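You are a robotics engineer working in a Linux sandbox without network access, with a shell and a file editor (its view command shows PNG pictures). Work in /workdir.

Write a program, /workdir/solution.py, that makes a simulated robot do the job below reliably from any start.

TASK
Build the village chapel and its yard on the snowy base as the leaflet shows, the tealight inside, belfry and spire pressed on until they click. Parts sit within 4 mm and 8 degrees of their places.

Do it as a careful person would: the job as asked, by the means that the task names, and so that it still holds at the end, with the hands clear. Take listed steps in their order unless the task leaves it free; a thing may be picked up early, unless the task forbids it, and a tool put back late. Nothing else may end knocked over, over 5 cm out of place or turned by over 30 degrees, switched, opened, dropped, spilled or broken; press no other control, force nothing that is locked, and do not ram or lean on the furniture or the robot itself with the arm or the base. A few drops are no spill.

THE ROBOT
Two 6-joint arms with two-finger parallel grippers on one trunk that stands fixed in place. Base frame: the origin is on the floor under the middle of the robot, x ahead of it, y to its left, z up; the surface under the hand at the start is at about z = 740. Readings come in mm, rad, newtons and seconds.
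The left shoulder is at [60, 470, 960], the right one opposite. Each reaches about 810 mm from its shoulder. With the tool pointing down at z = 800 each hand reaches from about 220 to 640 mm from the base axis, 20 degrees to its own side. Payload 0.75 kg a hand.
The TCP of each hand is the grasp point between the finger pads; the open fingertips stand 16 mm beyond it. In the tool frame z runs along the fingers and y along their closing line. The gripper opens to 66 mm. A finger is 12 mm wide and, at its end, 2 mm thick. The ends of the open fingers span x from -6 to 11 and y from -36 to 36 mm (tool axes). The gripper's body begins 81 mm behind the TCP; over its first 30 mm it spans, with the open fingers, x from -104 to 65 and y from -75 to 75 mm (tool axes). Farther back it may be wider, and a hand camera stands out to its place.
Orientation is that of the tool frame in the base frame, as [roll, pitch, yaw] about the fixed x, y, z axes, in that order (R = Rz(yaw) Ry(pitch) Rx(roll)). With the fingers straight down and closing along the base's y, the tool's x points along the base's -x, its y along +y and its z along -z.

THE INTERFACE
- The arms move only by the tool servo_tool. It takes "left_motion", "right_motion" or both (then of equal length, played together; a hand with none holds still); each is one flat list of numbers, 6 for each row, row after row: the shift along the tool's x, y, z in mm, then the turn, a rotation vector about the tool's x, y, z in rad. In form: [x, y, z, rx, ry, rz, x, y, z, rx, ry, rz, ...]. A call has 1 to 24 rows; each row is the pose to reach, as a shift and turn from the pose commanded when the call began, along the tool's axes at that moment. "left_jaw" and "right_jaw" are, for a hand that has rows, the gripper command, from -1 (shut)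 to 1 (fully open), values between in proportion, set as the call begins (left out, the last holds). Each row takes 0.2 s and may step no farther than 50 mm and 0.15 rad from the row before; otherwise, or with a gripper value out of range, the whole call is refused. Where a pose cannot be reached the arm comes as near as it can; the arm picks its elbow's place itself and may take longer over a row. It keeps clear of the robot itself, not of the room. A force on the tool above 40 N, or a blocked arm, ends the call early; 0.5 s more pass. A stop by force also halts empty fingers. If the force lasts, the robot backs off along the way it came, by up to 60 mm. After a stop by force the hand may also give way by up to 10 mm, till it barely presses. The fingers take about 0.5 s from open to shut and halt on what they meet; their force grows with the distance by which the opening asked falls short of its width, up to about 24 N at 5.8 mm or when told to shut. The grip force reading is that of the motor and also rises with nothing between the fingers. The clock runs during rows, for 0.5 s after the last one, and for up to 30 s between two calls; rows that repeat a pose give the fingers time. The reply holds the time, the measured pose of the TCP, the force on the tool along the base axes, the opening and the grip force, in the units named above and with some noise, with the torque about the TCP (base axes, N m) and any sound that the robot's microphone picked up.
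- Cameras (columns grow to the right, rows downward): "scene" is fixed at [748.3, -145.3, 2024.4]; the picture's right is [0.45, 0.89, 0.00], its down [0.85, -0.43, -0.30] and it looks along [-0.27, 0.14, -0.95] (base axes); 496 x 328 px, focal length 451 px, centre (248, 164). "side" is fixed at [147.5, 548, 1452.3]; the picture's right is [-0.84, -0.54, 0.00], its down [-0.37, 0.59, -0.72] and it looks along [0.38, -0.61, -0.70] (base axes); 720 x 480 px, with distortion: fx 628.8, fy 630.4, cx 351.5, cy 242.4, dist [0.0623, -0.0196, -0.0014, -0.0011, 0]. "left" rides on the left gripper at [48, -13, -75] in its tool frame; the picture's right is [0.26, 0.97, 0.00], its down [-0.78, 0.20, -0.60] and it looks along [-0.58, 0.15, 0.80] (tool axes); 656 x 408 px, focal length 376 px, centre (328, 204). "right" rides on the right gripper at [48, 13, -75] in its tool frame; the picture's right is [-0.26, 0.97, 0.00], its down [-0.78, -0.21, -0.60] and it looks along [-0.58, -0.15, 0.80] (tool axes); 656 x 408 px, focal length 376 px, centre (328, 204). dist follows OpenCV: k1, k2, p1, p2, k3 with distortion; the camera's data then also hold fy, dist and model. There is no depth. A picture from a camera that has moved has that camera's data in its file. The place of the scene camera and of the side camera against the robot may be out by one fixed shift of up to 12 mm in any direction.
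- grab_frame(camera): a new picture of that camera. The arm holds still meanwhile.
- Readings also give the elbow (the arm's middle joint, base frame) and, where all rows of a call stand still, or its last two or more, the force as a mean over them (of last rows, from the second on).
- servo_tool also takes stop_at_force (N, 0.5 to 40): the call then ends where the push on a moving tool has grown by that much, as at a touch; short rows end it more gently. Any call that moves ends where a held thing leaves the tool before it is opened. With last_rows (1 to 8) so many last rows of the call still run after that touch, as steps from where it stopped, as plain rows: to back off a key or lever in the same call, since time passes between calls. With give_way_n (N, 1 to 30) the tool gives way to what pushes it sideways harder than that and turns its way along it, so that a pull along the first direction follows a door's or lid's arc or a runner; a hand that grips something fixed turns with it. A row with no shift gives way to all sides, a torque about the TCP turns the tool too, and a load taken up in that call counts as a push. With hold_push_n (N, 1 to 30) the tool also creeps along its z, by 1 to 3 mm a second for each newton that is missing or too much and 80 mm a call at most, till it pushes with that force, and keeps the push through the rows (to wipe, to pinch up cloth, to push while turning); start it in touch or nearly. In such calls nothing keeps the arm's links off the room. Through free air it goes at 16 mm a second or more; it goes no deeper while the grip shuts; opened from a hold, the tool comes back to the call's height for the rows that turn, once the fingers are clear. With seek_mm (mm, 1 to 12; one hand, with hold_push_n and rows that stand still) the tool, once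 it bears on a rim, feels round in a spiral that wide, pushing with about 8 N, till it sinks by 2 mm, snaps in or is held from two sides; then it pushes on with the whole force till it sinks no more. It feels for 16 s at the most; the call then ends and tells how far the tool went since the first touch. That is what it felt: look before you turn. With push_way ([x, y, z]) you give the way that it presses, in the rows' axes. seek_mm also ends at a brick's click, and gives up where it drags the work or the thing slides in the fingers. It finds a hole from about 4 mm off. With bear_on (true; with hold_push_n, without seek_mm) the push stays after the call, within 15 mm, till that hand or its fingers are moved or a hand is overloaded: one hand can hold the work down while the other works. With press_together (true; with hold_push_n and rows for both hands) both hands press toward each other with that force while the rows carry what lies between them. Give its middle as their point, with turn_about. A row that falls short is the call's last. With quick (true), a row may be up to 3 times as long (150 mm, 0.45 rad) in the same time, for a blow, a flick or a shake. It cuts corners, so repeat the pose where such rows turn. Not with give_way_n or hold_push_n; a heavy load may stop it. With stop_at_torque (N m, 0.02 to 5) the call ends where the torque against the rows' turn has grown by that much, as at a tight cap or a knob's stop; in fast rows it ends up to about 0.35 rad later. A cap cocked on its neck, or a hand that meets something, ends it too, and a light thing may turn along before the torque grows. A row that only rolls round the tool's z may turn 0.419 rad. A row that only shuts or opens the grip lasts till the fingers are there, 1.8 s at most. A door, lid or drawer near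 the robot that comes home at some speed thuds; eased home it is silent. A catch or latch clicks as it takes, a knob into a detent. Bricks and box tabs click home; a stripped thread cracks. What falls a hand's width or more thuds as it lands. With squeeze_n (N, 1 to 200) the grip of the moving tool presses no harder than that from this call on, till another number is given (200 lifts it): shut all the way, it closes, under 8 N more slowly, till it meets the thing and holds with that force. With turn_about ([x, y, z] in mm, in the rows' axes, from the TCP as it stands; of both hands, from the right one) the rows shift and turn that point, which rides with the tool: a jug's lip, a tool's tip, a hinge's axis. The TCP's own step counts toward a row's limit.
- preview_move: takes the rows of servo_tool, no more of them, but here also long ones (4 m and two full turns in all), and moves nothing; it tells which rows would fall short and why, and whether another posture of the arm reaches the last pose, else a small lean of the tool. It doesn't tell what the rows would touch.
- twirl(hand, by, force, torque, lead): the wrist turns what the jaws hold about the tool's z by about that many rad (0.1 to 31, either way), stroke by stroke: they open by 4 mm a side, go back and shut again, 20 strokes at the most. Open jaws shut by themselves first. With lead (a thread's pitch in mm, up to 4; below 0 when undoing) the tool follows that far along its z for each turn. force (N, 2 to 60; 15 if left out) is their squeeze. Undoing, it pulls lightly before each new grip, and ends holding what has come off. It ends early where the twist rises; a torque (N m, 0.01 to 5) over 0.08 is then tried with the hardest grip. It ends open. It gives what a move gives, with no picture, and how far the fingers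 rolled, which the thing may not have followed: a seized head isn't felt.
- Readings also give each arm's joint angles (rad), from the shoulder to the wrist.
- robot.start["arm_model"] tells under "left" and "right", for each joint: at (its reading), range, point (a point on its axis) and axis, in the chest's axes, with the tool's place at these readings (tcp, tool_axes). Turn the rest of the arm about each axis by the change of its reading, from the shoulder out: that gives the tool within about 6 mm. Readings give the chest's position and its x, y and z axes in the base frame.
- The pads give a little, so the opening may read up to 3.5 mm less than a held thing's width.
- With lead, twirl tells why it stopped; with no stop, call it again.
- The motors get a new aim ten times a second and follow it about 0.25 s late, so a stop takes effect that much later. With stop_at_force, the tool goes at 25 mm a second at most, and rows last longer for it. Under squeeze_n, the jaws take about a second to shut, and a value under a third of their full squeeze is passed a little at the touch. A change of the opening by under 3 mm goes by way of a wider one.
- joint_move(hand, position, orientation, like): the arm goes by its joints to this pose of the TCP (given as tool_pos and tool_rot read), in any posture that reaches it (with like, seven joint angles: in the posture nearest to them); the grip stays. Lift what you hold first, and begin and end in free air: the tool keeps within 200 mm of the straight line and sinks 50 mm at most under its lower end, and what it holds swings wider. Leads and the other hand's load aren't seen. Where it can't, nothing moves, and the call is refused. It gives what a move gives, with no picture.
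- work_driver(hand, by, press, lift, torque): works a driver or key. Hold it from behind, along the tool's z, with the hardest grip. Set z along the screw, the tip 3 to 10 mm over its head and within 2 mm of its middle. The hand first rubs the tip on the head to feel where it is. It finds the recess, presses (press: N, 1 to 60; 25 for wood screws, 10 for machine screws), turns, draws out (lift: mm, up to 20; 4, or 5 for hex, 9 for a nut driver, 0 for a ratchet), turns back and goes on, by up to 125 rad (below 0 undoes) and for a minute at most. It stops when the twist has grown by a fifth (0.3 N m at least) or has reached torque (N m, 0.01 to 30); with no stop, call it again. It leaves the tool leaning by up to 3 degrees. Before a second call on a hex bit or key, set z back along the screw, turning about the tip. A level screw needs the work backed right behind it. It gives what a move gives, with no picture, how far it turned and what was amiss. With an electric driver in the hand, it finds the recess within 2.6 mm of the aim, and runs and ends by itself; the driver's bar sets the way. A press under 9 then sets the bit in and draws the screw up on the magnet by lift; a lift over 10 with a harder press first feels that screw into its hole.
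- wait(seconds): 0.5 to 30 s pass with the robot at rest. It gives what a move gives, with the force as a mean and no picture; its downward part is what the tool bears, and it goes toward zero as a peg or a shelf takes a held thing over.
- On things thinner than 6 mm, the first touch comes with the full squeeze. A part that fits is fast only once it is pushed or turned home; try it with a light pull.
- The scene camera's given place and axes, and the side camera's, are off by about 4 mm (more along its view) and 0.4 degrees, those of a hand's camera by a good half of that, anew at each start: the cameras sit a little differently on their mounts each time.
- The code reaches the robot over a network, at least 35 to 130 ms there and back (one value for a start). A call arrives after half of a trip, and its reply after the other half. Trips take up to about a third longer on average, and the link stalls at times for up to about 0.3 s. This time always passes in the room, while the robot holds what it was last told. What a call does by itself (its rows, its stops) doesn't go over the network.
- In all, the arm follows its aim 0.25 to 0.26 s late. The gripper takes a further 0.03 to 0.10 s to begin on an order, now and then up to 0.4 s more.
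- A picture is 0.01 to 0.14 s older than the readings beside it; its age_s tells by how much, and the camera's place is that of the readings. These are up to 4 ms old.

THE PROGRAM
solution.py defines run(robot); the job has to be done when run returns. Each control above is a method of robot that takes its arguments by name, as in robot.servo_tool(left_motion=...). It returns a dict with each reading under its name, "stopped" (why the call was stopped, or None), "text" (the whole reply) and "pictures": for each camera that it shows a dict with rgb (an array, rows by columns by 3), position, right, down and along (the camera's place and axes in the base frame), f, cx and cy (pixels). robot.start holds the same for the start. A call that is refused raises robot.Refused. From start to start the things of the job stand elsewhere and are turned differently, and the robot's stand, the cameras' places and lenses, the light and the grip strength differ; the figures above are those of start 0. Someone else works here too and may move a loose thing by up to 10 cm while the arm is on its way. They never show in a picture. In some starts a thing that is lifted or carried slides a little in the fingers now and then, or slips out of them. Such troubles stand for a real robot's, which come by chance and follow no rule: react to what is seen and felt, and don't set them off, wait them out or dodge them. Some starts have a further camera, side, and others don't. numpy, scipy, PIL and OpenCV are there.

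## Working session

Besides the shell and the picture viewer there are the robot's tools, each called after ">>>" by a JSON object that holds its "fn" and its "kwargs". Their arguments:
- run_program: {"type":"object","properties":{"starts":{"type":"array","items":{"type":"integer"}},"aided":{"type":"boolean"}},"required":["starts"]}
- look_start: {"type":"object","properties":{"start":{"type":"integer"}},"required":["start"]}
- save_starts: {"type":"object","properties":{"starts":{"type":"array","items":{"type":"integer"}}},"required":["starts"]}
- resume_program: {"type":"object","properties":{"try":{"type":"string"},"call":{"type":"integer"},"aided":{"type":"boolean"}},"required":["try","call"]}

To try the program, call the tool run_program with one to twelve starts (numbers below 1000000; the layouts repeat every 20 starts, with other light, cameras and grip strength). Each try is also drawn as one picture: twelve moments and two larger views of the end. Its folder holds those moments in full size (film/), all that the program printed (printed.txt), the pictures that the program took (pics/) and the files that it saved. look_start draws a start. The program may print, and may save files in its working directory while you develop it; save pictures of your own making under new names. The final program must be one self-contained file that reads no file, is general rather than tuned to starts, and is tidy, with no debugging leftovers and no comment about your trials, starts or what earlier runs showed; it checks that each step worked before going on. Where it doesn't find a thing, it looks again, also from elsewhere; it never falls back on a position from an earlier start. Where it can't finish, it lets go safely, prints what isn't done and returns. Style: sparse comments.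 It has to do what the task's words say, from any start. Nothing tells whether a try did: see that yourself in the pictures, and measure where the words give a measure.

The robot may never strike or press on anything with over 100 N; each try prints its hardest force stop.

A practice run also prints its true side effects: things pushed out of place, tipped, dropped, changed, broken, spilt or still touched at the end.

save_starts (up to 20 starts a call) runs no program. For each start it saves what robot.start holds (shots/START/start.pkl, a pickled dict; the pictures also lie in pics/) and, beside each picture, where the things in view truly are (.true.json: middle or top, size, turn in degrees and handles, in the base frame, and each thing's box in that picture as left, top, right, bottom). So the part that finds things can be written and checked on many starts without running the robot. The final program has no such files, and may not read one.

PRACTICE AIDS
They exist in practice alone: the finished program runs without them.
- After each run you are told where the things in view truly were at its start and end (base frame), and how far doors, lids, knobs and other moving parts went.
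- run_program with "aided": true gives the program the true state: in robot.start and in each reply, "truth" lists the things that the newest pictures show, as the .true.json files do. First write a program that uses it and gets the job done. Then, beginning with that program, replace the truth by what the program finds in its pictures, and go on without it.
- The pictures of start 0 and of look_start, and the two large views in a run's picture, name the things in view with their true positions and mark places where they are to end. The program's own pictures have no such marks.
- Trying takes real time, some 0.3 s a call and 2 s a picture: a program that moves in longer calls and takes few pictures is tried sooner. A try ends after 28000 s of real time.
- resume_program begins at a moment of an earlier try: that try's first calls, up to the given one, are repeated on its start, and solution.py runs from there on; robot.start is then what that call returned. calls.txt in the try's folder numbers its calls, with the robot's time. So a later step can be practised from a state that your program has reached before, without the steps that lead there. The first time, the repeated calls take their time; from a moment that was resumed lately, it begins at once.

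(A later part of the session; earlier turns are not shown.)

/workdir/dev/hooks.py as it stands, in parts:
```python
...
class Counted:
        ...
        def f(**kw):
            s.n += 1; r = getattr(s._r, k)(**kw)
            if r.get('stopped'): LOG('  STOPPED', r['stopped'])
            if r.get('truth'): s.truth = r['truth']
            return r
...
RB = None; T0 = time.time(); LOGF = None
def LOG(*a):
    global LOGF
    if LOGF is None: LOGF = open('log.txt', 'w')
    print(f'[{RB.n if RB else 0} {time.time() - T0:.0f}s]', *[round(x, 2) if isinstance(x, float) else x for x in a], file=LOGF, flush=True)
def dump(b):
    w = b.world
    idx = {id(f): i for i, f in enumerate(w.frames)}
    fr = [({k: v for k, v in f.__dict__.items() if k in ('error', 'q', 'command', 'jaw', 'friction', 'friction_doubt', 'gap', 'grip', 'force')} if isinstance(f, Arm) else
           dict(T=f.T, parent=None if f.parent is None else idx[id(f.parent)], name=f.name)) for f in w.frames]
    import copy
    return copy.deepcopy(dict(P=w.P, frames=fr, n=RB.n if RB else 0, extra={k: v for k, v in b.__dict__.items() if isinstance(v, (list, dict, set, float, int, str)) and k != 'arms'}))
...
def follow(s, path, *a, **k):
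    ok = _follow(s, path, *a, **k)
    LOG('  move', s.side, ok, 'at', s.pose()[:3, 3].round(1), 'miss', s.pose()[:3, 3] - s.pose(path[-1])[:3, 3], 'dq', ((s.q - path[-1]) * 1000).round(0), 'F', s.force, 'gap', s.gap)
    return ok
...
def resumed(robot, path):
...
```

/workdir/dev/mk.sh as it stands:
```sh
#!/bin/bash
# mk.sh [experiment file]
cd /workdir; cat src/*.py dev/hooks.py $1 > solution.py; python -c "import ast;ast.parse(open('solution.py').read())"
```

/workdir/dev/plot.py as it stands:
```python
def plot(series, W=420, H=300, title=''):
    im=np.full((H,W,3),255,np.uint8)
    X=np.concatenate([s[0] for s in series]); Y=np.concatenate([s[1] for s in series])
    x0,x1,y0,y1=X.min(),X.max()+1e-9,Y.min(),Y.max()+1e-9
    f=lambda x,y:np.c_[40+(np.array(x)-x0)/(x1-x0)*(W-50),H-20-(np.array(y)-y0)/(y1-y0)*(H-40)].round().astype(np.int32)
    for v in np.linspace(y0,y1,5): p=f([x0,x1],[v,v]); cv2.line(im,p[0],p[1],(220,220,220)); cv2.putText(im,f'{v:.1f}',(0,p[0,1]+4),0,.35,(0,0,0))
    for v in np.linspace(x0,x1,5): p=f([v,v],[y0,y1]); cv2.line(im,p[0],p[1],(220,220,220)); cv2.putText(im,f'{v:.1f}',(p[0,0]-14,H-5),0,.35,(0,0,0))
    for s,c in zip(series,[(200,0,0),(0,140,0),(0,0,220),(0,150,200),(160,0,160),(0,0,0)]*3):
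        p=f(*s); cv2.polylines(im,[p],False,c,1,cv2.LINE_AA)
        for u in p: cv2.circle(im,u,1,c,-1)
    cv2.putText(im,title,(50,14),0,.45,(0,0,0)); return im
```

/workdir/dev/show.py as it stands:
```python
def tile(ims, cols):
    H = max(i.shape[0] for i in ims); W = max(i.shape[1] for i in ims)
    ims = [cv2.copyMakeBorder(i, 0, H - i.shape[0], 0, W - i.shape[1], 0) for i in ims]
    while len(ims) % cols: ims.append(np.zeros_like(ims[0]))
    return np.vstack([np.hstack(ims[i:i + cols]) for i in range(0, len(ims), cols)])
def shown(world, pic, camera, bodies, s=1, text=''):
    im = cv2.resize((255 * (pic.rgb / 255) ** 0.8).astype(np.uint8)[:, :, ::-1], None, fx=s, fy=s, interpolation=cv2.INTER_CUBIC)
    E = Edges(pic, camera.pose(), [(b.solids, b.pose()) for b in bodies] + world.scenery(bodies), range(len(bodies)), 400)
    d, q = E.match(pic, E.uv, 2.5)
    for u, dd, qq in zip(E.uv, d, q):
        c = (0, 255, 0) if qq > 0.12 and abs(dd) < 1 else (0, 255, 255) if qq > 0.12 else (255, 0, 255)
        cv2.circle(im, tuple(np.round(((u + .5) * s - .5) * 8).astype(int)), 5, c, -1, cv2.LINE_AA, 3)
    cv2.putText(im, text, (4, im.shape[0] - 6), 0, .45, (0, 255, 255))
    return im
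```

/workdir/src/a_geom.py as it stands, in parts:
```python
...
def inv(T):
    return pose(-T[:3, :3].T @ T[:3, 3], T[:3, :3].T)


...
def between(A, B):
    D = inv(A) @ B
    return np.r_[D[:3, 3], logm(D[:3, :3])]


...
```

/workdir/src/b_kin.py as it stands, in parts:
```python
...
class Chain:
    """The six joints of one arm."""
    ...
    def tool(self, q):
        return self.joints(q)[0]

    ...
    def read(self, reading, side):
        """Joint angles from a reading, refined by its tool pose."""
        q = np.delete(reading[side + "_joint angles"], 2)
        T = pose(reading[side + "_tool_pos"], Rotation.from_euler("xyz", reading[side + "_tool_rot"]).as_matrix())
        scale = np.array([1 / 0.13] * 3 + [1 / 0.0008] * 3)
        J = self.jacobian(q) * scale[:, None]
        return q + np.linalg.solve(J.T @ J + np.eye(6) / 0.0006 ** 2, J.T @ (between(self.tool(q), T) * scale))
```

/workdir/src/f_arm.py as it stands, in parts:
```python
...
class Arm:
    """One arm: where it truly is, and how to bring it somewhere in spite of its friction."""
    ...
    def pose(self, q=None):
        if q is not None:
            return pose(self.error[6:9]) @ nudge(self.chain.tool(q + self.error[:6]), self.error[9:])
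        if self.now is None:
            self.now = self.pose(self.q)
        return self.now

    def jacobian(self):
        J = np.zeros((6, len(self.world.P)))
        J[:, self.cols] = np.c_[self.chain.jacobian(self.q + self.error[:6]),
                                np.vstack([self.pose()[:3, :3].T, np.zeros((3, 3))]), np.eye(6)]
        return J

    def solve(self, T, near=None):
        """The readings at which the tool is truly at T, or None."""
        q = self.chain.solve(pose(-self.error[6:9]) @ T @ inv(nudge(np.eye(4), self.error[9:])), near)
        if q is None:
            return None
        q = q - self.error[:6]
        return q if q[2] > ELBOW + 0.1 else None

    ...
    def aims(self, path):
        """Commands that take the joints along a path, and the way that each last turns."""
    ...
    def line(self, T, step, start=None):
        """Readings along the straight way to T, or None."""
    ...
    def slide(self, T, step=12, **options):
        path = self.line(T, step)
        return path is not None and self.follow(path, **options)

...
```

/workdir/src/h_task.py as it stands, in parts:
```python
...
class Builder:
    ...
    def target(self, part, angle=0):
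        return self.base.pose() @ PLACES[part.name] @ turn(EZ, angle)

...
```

```bash
cd /workdir; grep -v "  move\|  view" runs/012_start1/log.txt | cut -c1-700
```

```text
[90 34s] ### hover 0 1.2 [ 1.   -2.79  9.96 -0.44  0.7  -0.38] [ 4.6 -3.4 -1.3]
[91 34s] ### 9 [ 1.93 -0.04  8.67 -0.34 -0.46 -0.04] [ 6.5 -6.4  0.7]
[92 35s] ### 5 [ 2.48  1.64  8.76  0.13 -0.47  0.06] [1.4 0.4 6.8]
[93 36s] ### 1 [ 3.23  2.61  8.87  0.3  -0.61  0.14] [-2.4  1.9  8.3]
[94 37s] ### down [ 2.7   0.69  8.64 -0.78 -0.32 -0.07] [-2.4  1.9  8.3]
[99 40s] ### hover 0 -2.2 [ 0.61 -1.26 13.73  0.91 -0.15  0.13] [ 6.5 -7.1 -0.3]
[100 41s] ### 9 [ 0.28 -0.43 12.63  0.15 -0.25 -0.12] [-6.9  5.6  0.1]
[101 42s] ### 5 [-0.11 -1.29  7.22  0.28 -0.15 -0.04] [ 2.6 -0.3  1.8]
[102 42s] ### 1 [-0.96 -1.57  3.53  0.08  0.02 -0.11] [-3.5  4.8  0.8]
[103 43s] ### down [-0.83 -1.02  3.42  0.46 -0.06 -0.01] [-3.5  4.8  0.8]
[108 47s] ### hover 1.2 0 [ 0.73 -1.22 11.61 -0.2   0.12 -0.25] [-2.6  1.1 -1.6]
[109 47s] ### 9 [ 1.23 -0.91  8.5  -0.18 -0.13  0.05] [0.  0.7 3.4]
[110 48s] ### 5 [ 3.15  1.37  8.45  0.37 -0.54 -0.2 ] [1.2 0.6 5.7]
[111 49s] ### 1 [ 4.64  2.41  8.57  0.5  -0.93  0.13] [-2.3  4.2  8.1]
[112 50s] ### down [ 3.5   0.58  8.43 -0.48 -0.33 -0.16] [-2.3  4.2  8.1]
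[117 53s] ### hover -2.2 0 [-2.11  0.42 13.97  0.62  0.17 -0.27] [ 4.5 -3.8 -0.2]
[118 54s] ### 9 [-2.36  0.9  11.25  0.08 -0.2   0.09] [-2.8  0.7  1.8]
[119 55s] ### 5 [-0.03  1.43  8.59  0.3  -0.47  0.32] [-3.4  3.6  5.1]
[120 55s] ### 1 [ 0.06  1.67  8.72  0.35 -0.5   0.24] [-2.1  1.1  6.1]
[121 56s] ### down [-1.25  1.57  8.66  0.24  0.2   0.32] [-2.1  1.1  6.1]
[126 60s] ### hover 0 3.5 [-0.14  3.34 12.85  0.08  0.3  -0.1 ] [ 6.1 -6.2 -0.3]
[127 60s] ### 9 [-0.02  4.1   9.93  0.16 -0.    0.03] [ 2.5 -2.4 -0.1]
[128 61s] ### 5 [ 2.45  4.5   8.69  0.25 -0.67  0.08] [ 2.1 -1.8  5.6]
[129 62s] ### 1 [ 3.11  4.59  8.66  0.23 -0.88  0.07] [ 2.  -0.4  7.8]
[130 62s] ### down [1.23 4.83 8.58 0.27 0.13 0.2 ] [ 2.  -0.4  7.8]
[132 77s] time: 184.8
left_tool_pos: [498.2, -9.4, 869.3]
left_tool_rot: [3.122, 0.598, 1.665]
left_wrist_force: [-4.3, 7.4, 6.0]
left_mean force: [0.22, 0.45, 5.77]
left_torque: [0.29, 0.1, -0.05]
left_finger_gap: 3.5
left_grip_force: 32.8
left_joint angles: [0.716, 0.881, 0.0, 0.927, 0.487, 0.923, -0.972]
left_elbow: [265.7, 292.8, 1104.6]
right_tool_pos: [533.7, -84.7, 894.2]
right_tool_rot: [-2.704, -0.946, 1.269]
right_wrist_force: [-0.5, -0.2, 0.3]
right_mean force: [-0.93, -0.36, 0.35]
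right_torque: [-0.04, -0.03, 0.03]
right_finger_gap: 53.8
right_grip_force: 0.0
right_joint angles: [0.407, 0.906, 0.0, 1.0, 1.079, 1.244, 1.669]
right_elbow: [313.2, -361.4, 1100.1]
left joints allow a turn about the tool's z of: [2.094, -4.014]
the left tool went since the first touch: [4.6, -2.3, -0.2]
chest position: [0.1, 0.1, 960.1]
chest axes: [[1.0, 0.0, 0.0001], [0.0, 1.0, -0.0001], [-0.0001, 0.0001, 1.0]]
[133 78s] ### seek [ 5.44 12.13  8.56  1.82 -1.58  0.69] [-4.3  7.4  6. ]
[133 78s] saved end
```

```bash
cd /workdir; grep "  move\|  view" runs/012_start1/log.txt | cut -c1-200 | head -50
```

```text
[87 31s]   move left True at [488.   -9.4 873.9] miss [ 0.31 -1.27 -0.15] dq [  2.   5. -10.  -4.   2.   7.] F [-6.5  5.8  0. ] gap 3.7
[88 32s]   move left True at [488.3  -8.8 873.2] miss [ 0.56 -0.72 -0.82] dq [-1.  5. -6.  4.  1. -4.] F [ 6.  -5.  -1.1] gap 3.7
[89 33s]   move left True at [484.9 -10.5 871.1] miss [-2.83 -2.43 -2.98] dq [ 7.  5. -0. -4. -2.  5.] F [ 4.6 -3.4 -1.3] gap 3.7
[90 33s]   view right door gable:117/144 base:211/220 share 0.90 |u| 1.5 moved [-0.48 -0.96 -0.01 -0.35  0.48 -0.23]
[91 34s]   move left True at [487.3  -9.  869.7] miss [-0.49 -1.07 -0.36] dq [-1.  2.  1. 12. -3. -6.] F [ 6.5 -6.4  0.7] gap 3.7
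[92 35s]   move left True at [488.1  -9.5 869.8] miss [ 0.34 -1.55  3.74] dq [ 1. -3. -4.  4. -1.  1.] F [1.4 0.4 6.8] gap 3.7
[93 36s]   move left True at [488.8  -9.9 869.9] miss [ 1.02 -1.96  7.84] dq [ 1. -7. -9.  1.  3.  5.] F [-2.4  1.9  8.3] gap 3.9
[94 37s]   view right door gable:111/120 base:218/220 share 0.97 |u| 1.8 moved [-0.42 -1.88 -0.26 -1.11  0.28 -0.16]
[95 37s]   move left True at [487.3 -10.1 869.9] miss [-0.35 -2.21 -5.26] dq [  2.  15. -12.   3.   0.   5.] F [ 6.5 -5.6 -1.6] gap 3.9
[96 38s]   move left True at [484.   -8.8 869.7] miss [-0.25 -0.56 -4.53] dq [  0.  14. -13.  -0.   9.   6.] F [ 8.4 -7.1 -1.2] gap 3.9
[97 39s]   move left True at [483.9  -8.7 871.5] miss [-0.35 -0.45 -2.7 ] dq [ 0.  5.  0.  3. -3. -3.] F [ 6.8 -6.7 -0.7] gap 3.9
[98 40s]   move left True at [483.6  -8.6 874.9] miss [-0.62 -0.4   0.68] dq [ 0. -3.  5.  5. -3. -4.] F [ 6.5 -7.1 -0.3] gap 3.9
[99 40s]   view right door gable:128/142 base:210/220 share 0.93 |u| 1.5 moved [-0.23  1.48  0.01  0.93  0.08  0.18]
[100 41s]   move left True at [485.9  -7.9 873.8] miss [1.45 0.35 3.61] dq [-3. -3. -6.  2.  5. -4.] F [-6.9  5.6  0.1] gap 3.9
[101 42s]   move left True at [484.8  -7.8 868.4] miss [0.32 0.44 2.2 ] dq [-0. -7.  6. -0. -4. -3.] F [ 2.6 -0.3  1.8] gap 3.9
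[102 42s]   move left True at [484.9  -7.3 864.7] miss [0.38 0.96 2.53] dq [-2. -5. -0. -1.  5. -2.] F [-3.5  4.8  0.8] gap 3.9
[103 43s]   view right door gable:114/122 base:218/220 share 0.97 |u| 0.9 moved [ 0.08  0.42 -0.19  0.37 -0.07  0.12]
[104 44s]   move left True at [484.2  -6.8 873.6] miss [-0.45  1.45 -1.66] dq [-1.  0.  4.  0.  3. -3.] F [-0.3  0.  -3.9] gap 3.9
[105 44s]   move left True at [487.4  -8.7 877.9] miss [0.49 0.5  3.62] dq [-0. -6.  0. -4.  2.  3.] F [-5.9  4.3 -0.1] gap 3.9
[106 45s]   move left True at [486.8  -8.9 873.9] miss [-0.08  0.35 -0.35] dq [-0.  0.  0. -0.  1.  0.] F [-4.8  3.8  0.3] gap 3.9
[107 46s]   move left True at [486.1  -9.1 872.8] miss [-0.84  0.14 -1.38] dq [-0.  2.  0.  3.  3. -3.] F [-2.6  1.1 -1.6] gap 3.9
[108 47s]   view right door gable:124/141 base:210/220 share 0.93 |u| 1.4 moved [ 0.1   0.35  0.07  0.06  0.05 -0.08]
[109 47s]   move left True at [486.4  -9.1 869.7] miss [-0.58  0.18 -0.51] dq [-1. -2.  6.  5. -3. -2.] F [0.  0.7 3.4] gap 3.9
[110 48s]   move left True at [487.7 -10.1 869.7] miss [ 0.74 -0.84  3.42] dq [-1. -6.  2.  5. -6. -9.] F [1.2 0.6 5.7] gap 3.9
[111 49s]   move left True at [488.6 -10.7 869.8] miss [ 1.6  -1.49  7.53] dq [ -1. -11.   2.   7.  -8.  -4.] F [-2.3  4.2  8.1] gap 3.9
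[112 50s]   view right door gable:113/120 base:217/220 share 0.97 |u| 1.7 moved [-1.21 -1.7  -0.18 -0.98  0.61 -0.26]
[113 50s]   move left True at [487.1  -9.7 871.3] miss [ 0.18 -0.52 -3.95] dq [-2.  9. -4.  9. -1. -8.] F [ 6.2 -5.2 -2.2] gap 3.5
[114 51s]   move left True at [486.6  -5.  871. ] miss [ 0.05  0.81 -3.3 ] dq [-1.  2.  7.  3. -6. -2.] F [ 7.9 -6.8 -1.3] gap 3.5
[115 52s]   move left True at [486.7  -6.1 876.2] miss [ 0.17 -0.27  1.94] dq [-1.  1. -8.  1.  8. -2.] F [ 0.8  0.  -2.4] gap 3.5
[116 52s]   move left True at [485.9  -6.4 875.2] miss [-0.65 -0.56  0.91] dq [ 1.  1. -5. -2.  6. -2.] F [ 4.5 -3.8 -0.2] gap 3.5
[117 53s]   view right door gable:105/118 base:218/220 share 0.96 |u| 1.2 moved [-0.03  0.97  0.14  0.54  0.05  0.04]
[118 54s]   move left True at [487.4  -5.3 872.5] miss [0.68 0.62 2.23] dq [-2. -5.  3.  2. -1. -1.] F [-2.8  0.7  1.8] gap 3.5
[119 55s]   move left True at [487.7  -7.1 869.8] miss [ 0.96 -1.17  3.56] dq [ 1. -5.  1.  1. -7.  4.] F [-3.4  3.6  5.1] gap 3.5
[120 55s]   move left True at [487.8  -7.1 870. ] miss [ 1.11 -1.18  7.69] dq [  0. -10.  -4.  -1.   1.   6.] F [-2.1  1.1  6.1] gap 3.5
[121 56s]   view right door gable:105/113 base:218/220 share 0.97 |u| 1.1 moved [-1.24  0.01 -0.1  -0.14  0.71  0.09]
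[122 57s]   move left True at [486.6  -5.2 872.8] miss [-0.08  0.65 -2.43] dq [-1.  4. -1.  3.  3. -2.] F [ 6.4 -6.1 -2.4] gap 3.5
[123 58s]   move left True at [490.7  -7.  874.9] miss [0.3  0.68 0.58] dq [-1. -2.  2.  1. -0. -5.] F [-7.3  5.9 -0.2] gap 3.5
[124 58s]   move left True at [490.7  -8.2 874.6] miss [ 0.35 -0.52  0.32] dq [ 0.  2. -4. -0.  0.  6.] F [-6.3  6.   0.8] gap 3.5
[125 59s]   move left True at [490.5  -8.1 874. ] miss [ 0.14 -0.36 -0.23] dq [ 0.  1. -1.  0. -1. -1.] F [ 6.1 -6.2 -0.3] gap 3.5
[126 60s]   view right door gable:102/129 base:217/220 share 0.91 |u| 2.1 moved [-0.79 -0.78  0.25  0.04  0.38 -0.03]
[127 60s]   move left True at [490.9  -7.6 871.1] miss [0.28 0.06 0.93] dq [ 0. -2.  0. -2. -1.  1.] F [ 2.5 -2.4 -0.1] gap 3.5
[128 61s]   move left True at [491.2  -8.7 869.9] miss [ 0.6  -1.08  3.66] dq [-1. -7.  5.  8. -9. -5.] F [ 2.1 -1.8  5.6] gap 3.5
[129 62s]   move left True at [491.3  -9.  869.8] miss [ 0.78 -1.34  7.62] dq [ -1. -11.   1.  10.  -3.  -4.] F [ 2.  -0.4  7.8] gap 3.5
[130 62s]   view right door gable:109/117 base:218/220 share 0.97 |u| 1.3 moved [-1.88  0.35 -0.03  0.01  1.01  0.14]
[131 63s]   move left True at [490.5  -6.9 869.8] miss [ 0.01  0.61 -1.43] dq [-2.  5. -5.  4.  7. -5.] F [ 5.2 -4.9 -1.4] gap 3.5
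[133 78s]   view right door gable:19/111 base:216/220 share 0.71 |u| 1.0 moved [-0.41  1.02 -0.    0.51  0.21  0.39]
```

```bash
cd /workdir; cat dev/e2.py dev/e1.py; ls runs/008_start0 runs/007_start0 runs/006_start0
```

```text
def run(robot):
    L, R = A(robot, 'left'), A(robot, 'right')
    R.go(R.K.solve(pose((300, -400, 1050)) @ turn(EY, 180)))
    q0 = L.K.solve(tilted(L.K, (480, 40, 900), 25, 30))
    L.go(q0)
    for k in range(20): L.rows([q0], 'still')
    for k in range(15): L.note(robot.wait(seconds=2), 'wait')
    for k in range(40): L.rows([q0 + np.array([1, 0, 0, 0, 0, 0]) * .0004 * k], 'j1')
    q1 = L.c
    for k in range(40): L.rows([q1 + np.array([0, 0, -1, 0, 0, 0]) * .001 * k], 'j3')
    q1 = L.c
    for k in range(20): L.rows([q1 + np.array([0, 0, -1, 0, 0, 0]) * .001 * k] * 6, 'j3long')
    pickle.dump(L.log, open('out.pkl', 'wb'))
import pickle
class A:
    def __init__(s, robot, side):
        s.robot, s.side, s.K = robot, side, Chain(side)
        s.c = s.K.read(robot.start, side); s.log = []
    def rows(s, qs, tag='', **kw):
        for k in range(0, len(qs), 24):
            T = s.K.tool(s.c)
            r = s.robot.servo_tool(**{s.side + '_motion': [float(x) for q in qs[k:k + 24] for x in between(T, s.K.tool(q))]}, **kw)
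            s.c = qs[k:k + 24][-1]
            if r['stopped']: print(tag, r['stopped'])
        s.note(r, tag); return r
    def note(s, r, tag):
        s.q = s.K.read(r, s.side); s.r = r
        s.log.append((tag, s.c.copy(), s.q, np.r_[r[s.side + '_wrist_force'], r[s.side + '_torque']], r['time']))
    def go(s, q, tag='go', **kw):
        n = int(max(abs(q - s.c) / [.05, .05, .06, .06, .06, .06])) + 1
        return s.rows([s.c + (q - s.c) * (i + 1) / n for i in range(n)], tag, **kw)
def tilted(K, p, tilt, yaw=0):
    a = np.arctan2(p[1] - K.shoulder[1], p[0] - 60) / DEG
    return pose(p) @ turn(EZ, a) @ turn(EY, -tilt) @ turn(EZ, yaw) @ turn(EY, 180)
def run(robot):
    L, R = A(robot, 'left'), A(robot, 'right')
    R.go(R.K.solve(pose((300, -400, 1050)) @ turn(EY, 180)))
    for name, p, tilt in (('far', (560, 0, 900), 50), ('mid', (440, 60, 900), 15), ('near', (330, 200, 900), 0)):
        q0 = L.K.solve(tilted(L.K, p, tilt, 30)); print(q0)
        L.go(q0)
        w = np.array([.35, 1, -.7, .5, .5, .5])
        for a in list(range(0, 13)) + list(range(12, -13, -1)) + list(range(-12, 1)):
            L.rows([q0 + a * .005 * w], name)
        for k in range(3): L.note(robot.wait(seconds=2), name + 'wait')
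    pickle.dump(L.log, open('out.pkl', 'wb'))
runs/006_start0:
calls.txt
film
film.png
out.pkl
pics
printed.txt
solution.py
v

runs/007_start0:
calls.txt
film
film.png
out.pkl
pics
printed.txt
solution.py

runs/008_start0:
calls.txt
film
film.png
out.pkl
pics
printed.txt
solution.py
```

```bash
cd /workdir; cat > /tmp/a.py <<'EOF'
exec(open('dev/env.py').read())
L=pickle.load(open('runs/008_start0/out.pkl','rb'))
c=np.array([l[1] for l in L]); q=np.array([l[2] for l in L]); F=np.array([l[3] for l in L])
ims=[plot([(np.arange(len(c)),(c[:,j]-c[0,j])*1000),(np.arange(len(c)),(q[:,j]-c[0,j])*1000)],W=520,H=300,title=f'J{j+1}') for j in range(6)]
K=Chain('left')
tau=np.array([K.jacobian(qq).T@np.r_[K.tool(qq)[:3,:3].T@f[:3]/1000,K.tool(qq)[:3,:3].T@f[3:]] for qq,f in zip(q,F)])
ims+=[plot([(np.arange(len(c)),tau[:,j]*10),(np.arange(len(c)),(q[:,j]-c[:,j])*1000)],W=520,H=300,title=f'tau*10 (blue), q-c J{j+1}') for j in range(6)]
cv2.imwrite('view/p.png',tile(ims,3))
EOF
python /tmp/a.py
```

```text
(no output)
```

View /workdir/view/p.png

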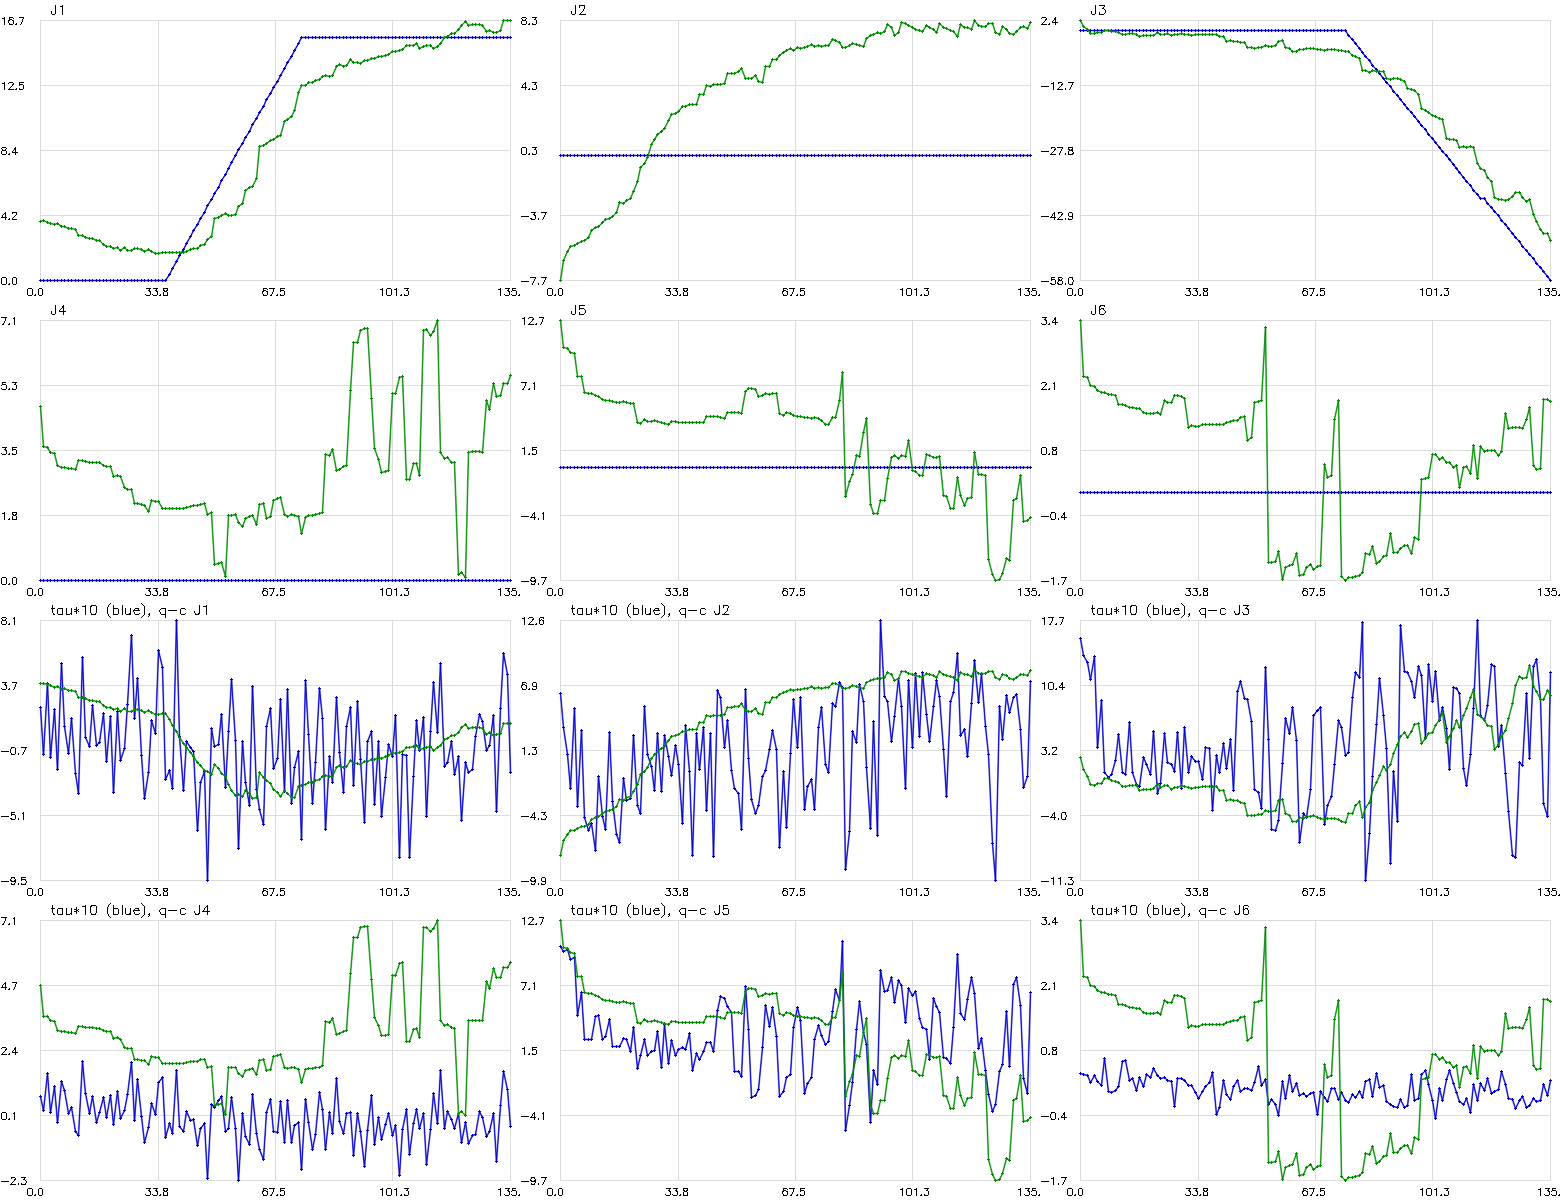

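```bash
cd /workdir; cat >> dev/hooks.py <<'EOF'
SENT = []
_send = Arm.send
def send(s, commands, *a, **k):
    q0, c0, t0 = s.q, s.command, getattr(s, 'reply', {}).get('time', 0)
    ok = _send(s, commands, *a, **k); r = s.reply
    SENT.append(dict(n=RB.n, side=s.side, q0=q0, c0=c0, cs=np.array(commands), q=s.q, t=r['time'], F=np.r_[r[s.side + '_wrist_force'], r[s.side + '_torque']], Fm=r.get(s.side + '_mean force'), ok=ok))
    if len(r['text'].splitlines()) > 23 or not ok: LOG('  text', [l for l in r['text'].splitlines() if not l.startswith(('left_', 'right_', 'chest', 'time')) and 'joints allow' not in l])
    return ok
Arm.send = send
_save = save
def save(b, name): _save(b, name); pickle.dump(SENT, open('sent.pkl', 'wb'))
EOF
cat > dev/x1.py <<'EOF'
def dev(robot):
    b = resumed(robot, '011_start1/st_hover.pkl'); w = b.world
    part = w['door gable']; arm = b.left
    T = lambda dz, x=0, y=0: b.target(part) @ pose((x, y, dz)) @ inv(part.T)
    rng = np.random.default_rng(0)
    arm.slide(T(35)); arm.slide(T(30)); arm.slide(T(35)); arm.slide(T(30))
    for k in range(200):
        s = rng.choice([0.5, 1.5, 4])
        d = between(b.target(part), part.pose())[:3]
        d = np.clip(d + rng.normal(size=3) * s * [1, 1, 1.5], (-6, -6, 20), (6, 6, 45))
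        path = arm.line(T(d[2], d[0], d[1]), 12)
        cs, way = arm.aims(path)
        arm.send(cs + cs[-1:] * int(rng.choice([0, 1, 3])))
        SENT[-1]['goal'] = path[-1]
EOF
dev/mk.sh dev/x1.py
```

```text
(no output)
```

>>> {"fn": "resume_program", "kwargs": {"try": "011_start1", "call": 86}}

```text
start 1: the program ran to its end; ended at 348 s after 204 calls; force stops 0; side effects: ch front is still touched; picture: runs/013_start1/film.png
truly, at the start (base frame, mm): snowy base middle [502.0, -30.0, 750.0], turned -84.0 degrees; battery tealight middle [329.0, -262.0, 761.0], turned -78.0 degrees; door gable middle [531.0, 197.0, 804.0], turned -86.0 degrees; window gable middle [570.0, 200.0, 804.0], turned -86.0 degrees; chapel wall middle [453.0, 193.0, 778.0], turned -86.0 degrees; chapel wall middle [492.0, 195.0, 778.0], turned -86.0 degrees; snowy roof middle [592.0, -250.0, 784.0], turned -90.0 degrees; picket fence middle [297.0, 183.0, 766.0], turned -86.0 degrees; picket fence middle [336.0, 185.0, 766.0], turned -86.0 degrees; picket fence middle [375.0, 188.0, 766.0], turned -86.0 degrees; picket fence middle [414.0, 190.0, 766.0], turned -86.0 degrees; snowman middle [330.0, 68.0, 776.0], turned -90.0 degrees; brush tree middle [331.0, 8.0, 781.0], turned -90.0 degrees; brush tree middle [331.0, -52.0, 781.0], turned -90.0 degrees; street lantern middle [331.0, -112.0, 790.0], turned -90.0 degrees; tall brush tree middle [331.0, -172.0, 796.0], turned -90.0 degrees
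truly, at the end (base frame, mm): snowy base middle [502.0, -30.0, 750.0], turned -84.0 degrees; battery tealight middle [524.0, -8.0, 770.0], turned 168.0 degrees; door gable middle [488.0, -10.0, 839.0], turned -85.0 degrees; window gable middle [570.0, 200.0, 804.0], turned -86.0 degrees; chapel wall middle [453.0, 193.0, 778.0], turned -86.0 degrees; chapel wall middle [492.0, 195.0, 778.0], turned -86.0 degrees; snowy roof middle [592.0, -250.0, 784.0], turned -90.0 degrees; picket fence middle [297.0, 183.0, 766.0], turned -86.0 degrees; picket fence middle [336.0, 185.0, 766.0], turned -86.0 degrees; picket fence middle [375.0, 188.0, 766.0], turned -86.0 degrees; picket fence middle [414.0, 190.0, 766.0], turned -86.0 degrees; snowman middle [330.0, 68.0, 776.0], turned -90.0 degrees; brush tree middle [331.0, 8.0, 781.0], turned -90.0 degrees; brush tree middle [331.0, -52.0, 781.0], turned -90.0 degrees; street lantern middle [331.0, -112.0, 790.0], turned -90.0 degrees; tall brush tree middle [331.0, -172.0, 796.0], turned -90.0 degrees
```

```bash
cd /workdir; cat > /tmp/a.py <<'EOF'
exec(open('dev/env.py').read())
S=[s for s in pickle.load(open('runs/013_start1/sent.pkl','rb')) if 'goal' in s]
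q0,q,g=(np.array([s[k] for s in S]) for k in('q0','q','goal')); c=np.array([s['cs'][-1] for s in S]); n=np.array([len(s['cs']) for s in S])
def scat(x,y,col,title,W=520,H=400):
    im=np.full((H,W,3),255,np.uint8); x0,x1=np.percentile(x,[1,99]); y0,y1=np.percentile(y,[1,99])
    f=lambda x,y:(int(40+(x-x0)/(x1-x0)*(W-50)),int(H-20-(y-y0)/(y1-y0)*(H-40)))
    for v in np.arange(-100,100,5):
        cv2.line(im,f(v,y0),f(v,y1),(200,200,200) if v else (0,0,0)); cv2.line(im,f(x0,v),f(x1,v),(200,200,200) if v else (0,0,0))
        if v%10==0: cv2.putText(im,str(v),(f(v,0)[0]-8,H-4),0,.35,(0,0,0)); cv2.putText(im,str(v),(2,f(0,v)[1]),0,.35,(0,0,0))
    for a,b_,k in zip(x,y,col): cv2.circle(im,f(a,b_),2,[(200,0,0),(0,150,0),(0,0,220)][k],-1)
    cv2.putText(im,title,(50,14),0,.45,(0,0,0)); return im
col=np.where(n==1,0,np.where(n==2,1,2))
cv2.imwrite('view/p.png',tile([scat((c-q0)[:,j]*1000,(q-q0)[:,j]*1000,col,f'J{j+1} move vs cmd-q0') for j in range(6)],3))
K=Chain('left'); e=np.array([K.tool(a)[:3,3]-K.tool(b)[:3,3] for a,b in zip(q,g)]); print(e.mean(0),e.std(0),((q-g)*1000).std(0))
EOF
python /tmp/a.py
```

```text
[0.02 0.33 1.34] [0.73 0.64 2.45] [1.42 6.14 8.26 2.91 5.67 3.7 ]
```

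View /workdir/view/p.png

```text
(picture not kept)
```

```bash
cd /workdir; sed -i 's/    rng = np.random.default_rng(0)/    rng = np.random.default_rng(0)\n    arm.slide(T(35)); arm.friction[:, 0] = 0; arm.anchor(); LOG(arm.reply["text"])/' dev/x1.py; cat >> dev/x1.py <<'EOF'
    save(b, 'x')
    arm.slide(T(60))
    q = arm.solve(pose((0, -70, 0)) @ T(60)); arm.follow([q]); LOG(arm.reply['text'])
EOF
dev/mk.sh dev/x1.py
```

```text
(no output)
```

>>> {"fn": "resume_program", "kwargs": {"try": "011_start1", "call": 86}}

```text
start 1: the program crashed; ended at 352 s after 207 calls; force stops 0; side effects: ch front is still touched; picture: runs/014_start1/film.png
truly, at the start (base frame, mm): snowy base middle [502.0, -30.0, 750.0], turned -84.0 degrees; battery tealight middle [329.0, -262.0, 761.0], turned -78.0 degrees; door gable middle [531.0, 197.0, 804.0], turned -86.0 degrees; window gable middle [570.0, 200.0, 804.0], turned -86.0 degrees; chapel wall middle [453.0, 193.0, 778.0], turned -86.0 degrees; chapel wall middle [492.0, 195.0, 778.0], turned -86.0 degrees; snowy roof middle [592.0, -250.0, 784.0], turned -90.0 degrees; picket fence middle [297.0, 183.0, 766.0], turned -86.0 degrees; picket fence middle [336.0, 185.0, 766.0], turned -86.0 degrees; picket fence middle [375.0, 188.0, 766.0], turned -86.0 degrees; picket fence middle [414.0, 190.0, 766.0], turned -86.0 degrees; snowman middle [330.0, 68.0, 776.0], turned -90.0 degrees; brush tree middle [331.0, 8.0, 781.0], turned -90.0 degrees; brush tree middle [331.0, -52.0, 781.0], turned -90.0 degrees; street lantern middle [331.0, -112.0, 790.0], turned -90.0 degrees; tall brush tree middle [331.0, -172.0, 796.0], turned -90.0 degrees
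truly, at the end (base frame, mm): snowy base middle [502.0, -30.0, 750.0], turned -84.0 degrees; battery tealight middle [524.0, -8.0, 770.0], turned 168.0 degrees; door gable middle [486.0, -12.0, 866.0], turned -85.0 degrees; window gable middle [570.0, 200.0, 804.0], turned -86.0 degrees; chapel wall middle [453.0, 193.0, 778.0], turned -86.0 degrees; chapel wall middle [492.0, 195.0, 778.0], turned -86.0 degrees; snowy roof middle [592.0, -250.0, 784.0], turned -90.0 degrees; picket fence middle [297.0, 183.0, 766.0], turned -86.0 degrees; picket fence middle [336.0, 185.0, 766.0], turned -86.0 degrees; picket fence middle [375.0, 188.0, 766.0], turned -86.0 degrees; picket fence middle [414.0, 190.0, 766.0], turned -86.0 degrees; snowman middle [330.0, 68.0, 776.0], turned -90.0 degrees; brush tree middle [331.0, 8.0, 781.0], turned -90.0 degrees; brush tree middle [331.0, -52.0, 781.0], turned -90.0 degrees; street lantern middle [331.0, -112.0, 790.0], turned -90.0 degrees; tall brush tree middle [331.0, -172.0, 796.0], turned -90.0 degrees
Traceback (most recent call last):
  File "solution.py", line 1468, in run
    try: (dev if 'dev' in globals() else _run)(RB)
         ~~~~~~~~~~~~~~~~~~~~~~~~~~~~~~~~~~~~~^^^^
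  File "solution.py", line 1514, in dev
    q = arm.solve(pose((0, -70, 0)) @ T(60)); arm.follow([q]); LOG(arm.reply['text'])
                                              ~~~~~~~~~~^^^^^
  File "solution.py", line 1460, in follow
    ok = _follow(s, path, *a, **k)
  File "solution.py", line 1051, in follow
    commands, way = self.aims(path)
                    ~~~~~~~~~^^^^^^
  File "solution.py", line 1044, in aims
    turns = abs(q - last) > 0.6 * JITTER
                ~~^~~~~~
TypeError: unsupported operand type(s) for -: 'NoneType' and 'float'
```

```bash
cd /workdir; R=$(ls runs | tail -1); sed -i "s/013_start1/$R/" /tmp/a.py; python /tmp/a.py; grep -v "^left_\|^right_\|^chest" runs/$R/log.txt | cut -c1-400
```

```text
[-0.68  0.91 -2.77] [0.88 0.8  1.79] [1.74 4.14 5.9  2.26 4.43 3.02]
[87 1s]   move left True at [487.   -8.6 891.8] miss [ 0.39 -0.37 -4.26] dq [  1.  12. -11.  -6.   4.   8.] F [ 6.4 -5.3 -1.5] gap 3.8
[88 2s] time: 130.2
[89 2s]   move left True at [486.8  -5.5 888. ] miss [ 0.22  2.66 -8.04] dq [-2. 11.  1. -6.  5.  0.] F [ 4.6 -3.9 -1.1] gap 3.8
[90 3s]   move left True at [483.   -8.1 883.4] miss [-3.54  0.05 -7.65] dq [ 2.  7. 10.  5. -1. -5.] F [ 6.1 -6.2 -0.6] gap 3.8
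[91 4s]   move left True at [485.9  -4.3 885.9] miss [ -0.63   3.89 -10.17] dq [-2. 10.  9. -7.  4.  0.] F [-1.5  0.8 -2.5] gap 3.8
[92 4s]   move left True at [484.7  -8.6 886.7] miss [-1.89 -0.38 -4.29] dq [ 2.  5.  4.  2. -0. -1.] F [ 4.8 -4.  -1.7] gap 3.8
[292 140s] saved x
[293 141s]   move left True at [484.9  -8.3 918.7] miss [-1.66 -0.13 -2.34] dq [ 3. -3. 13. -2. -7.  2.] F [-6.3  6.5 -1.9] gap 3.8
[293 141s] saved end
```

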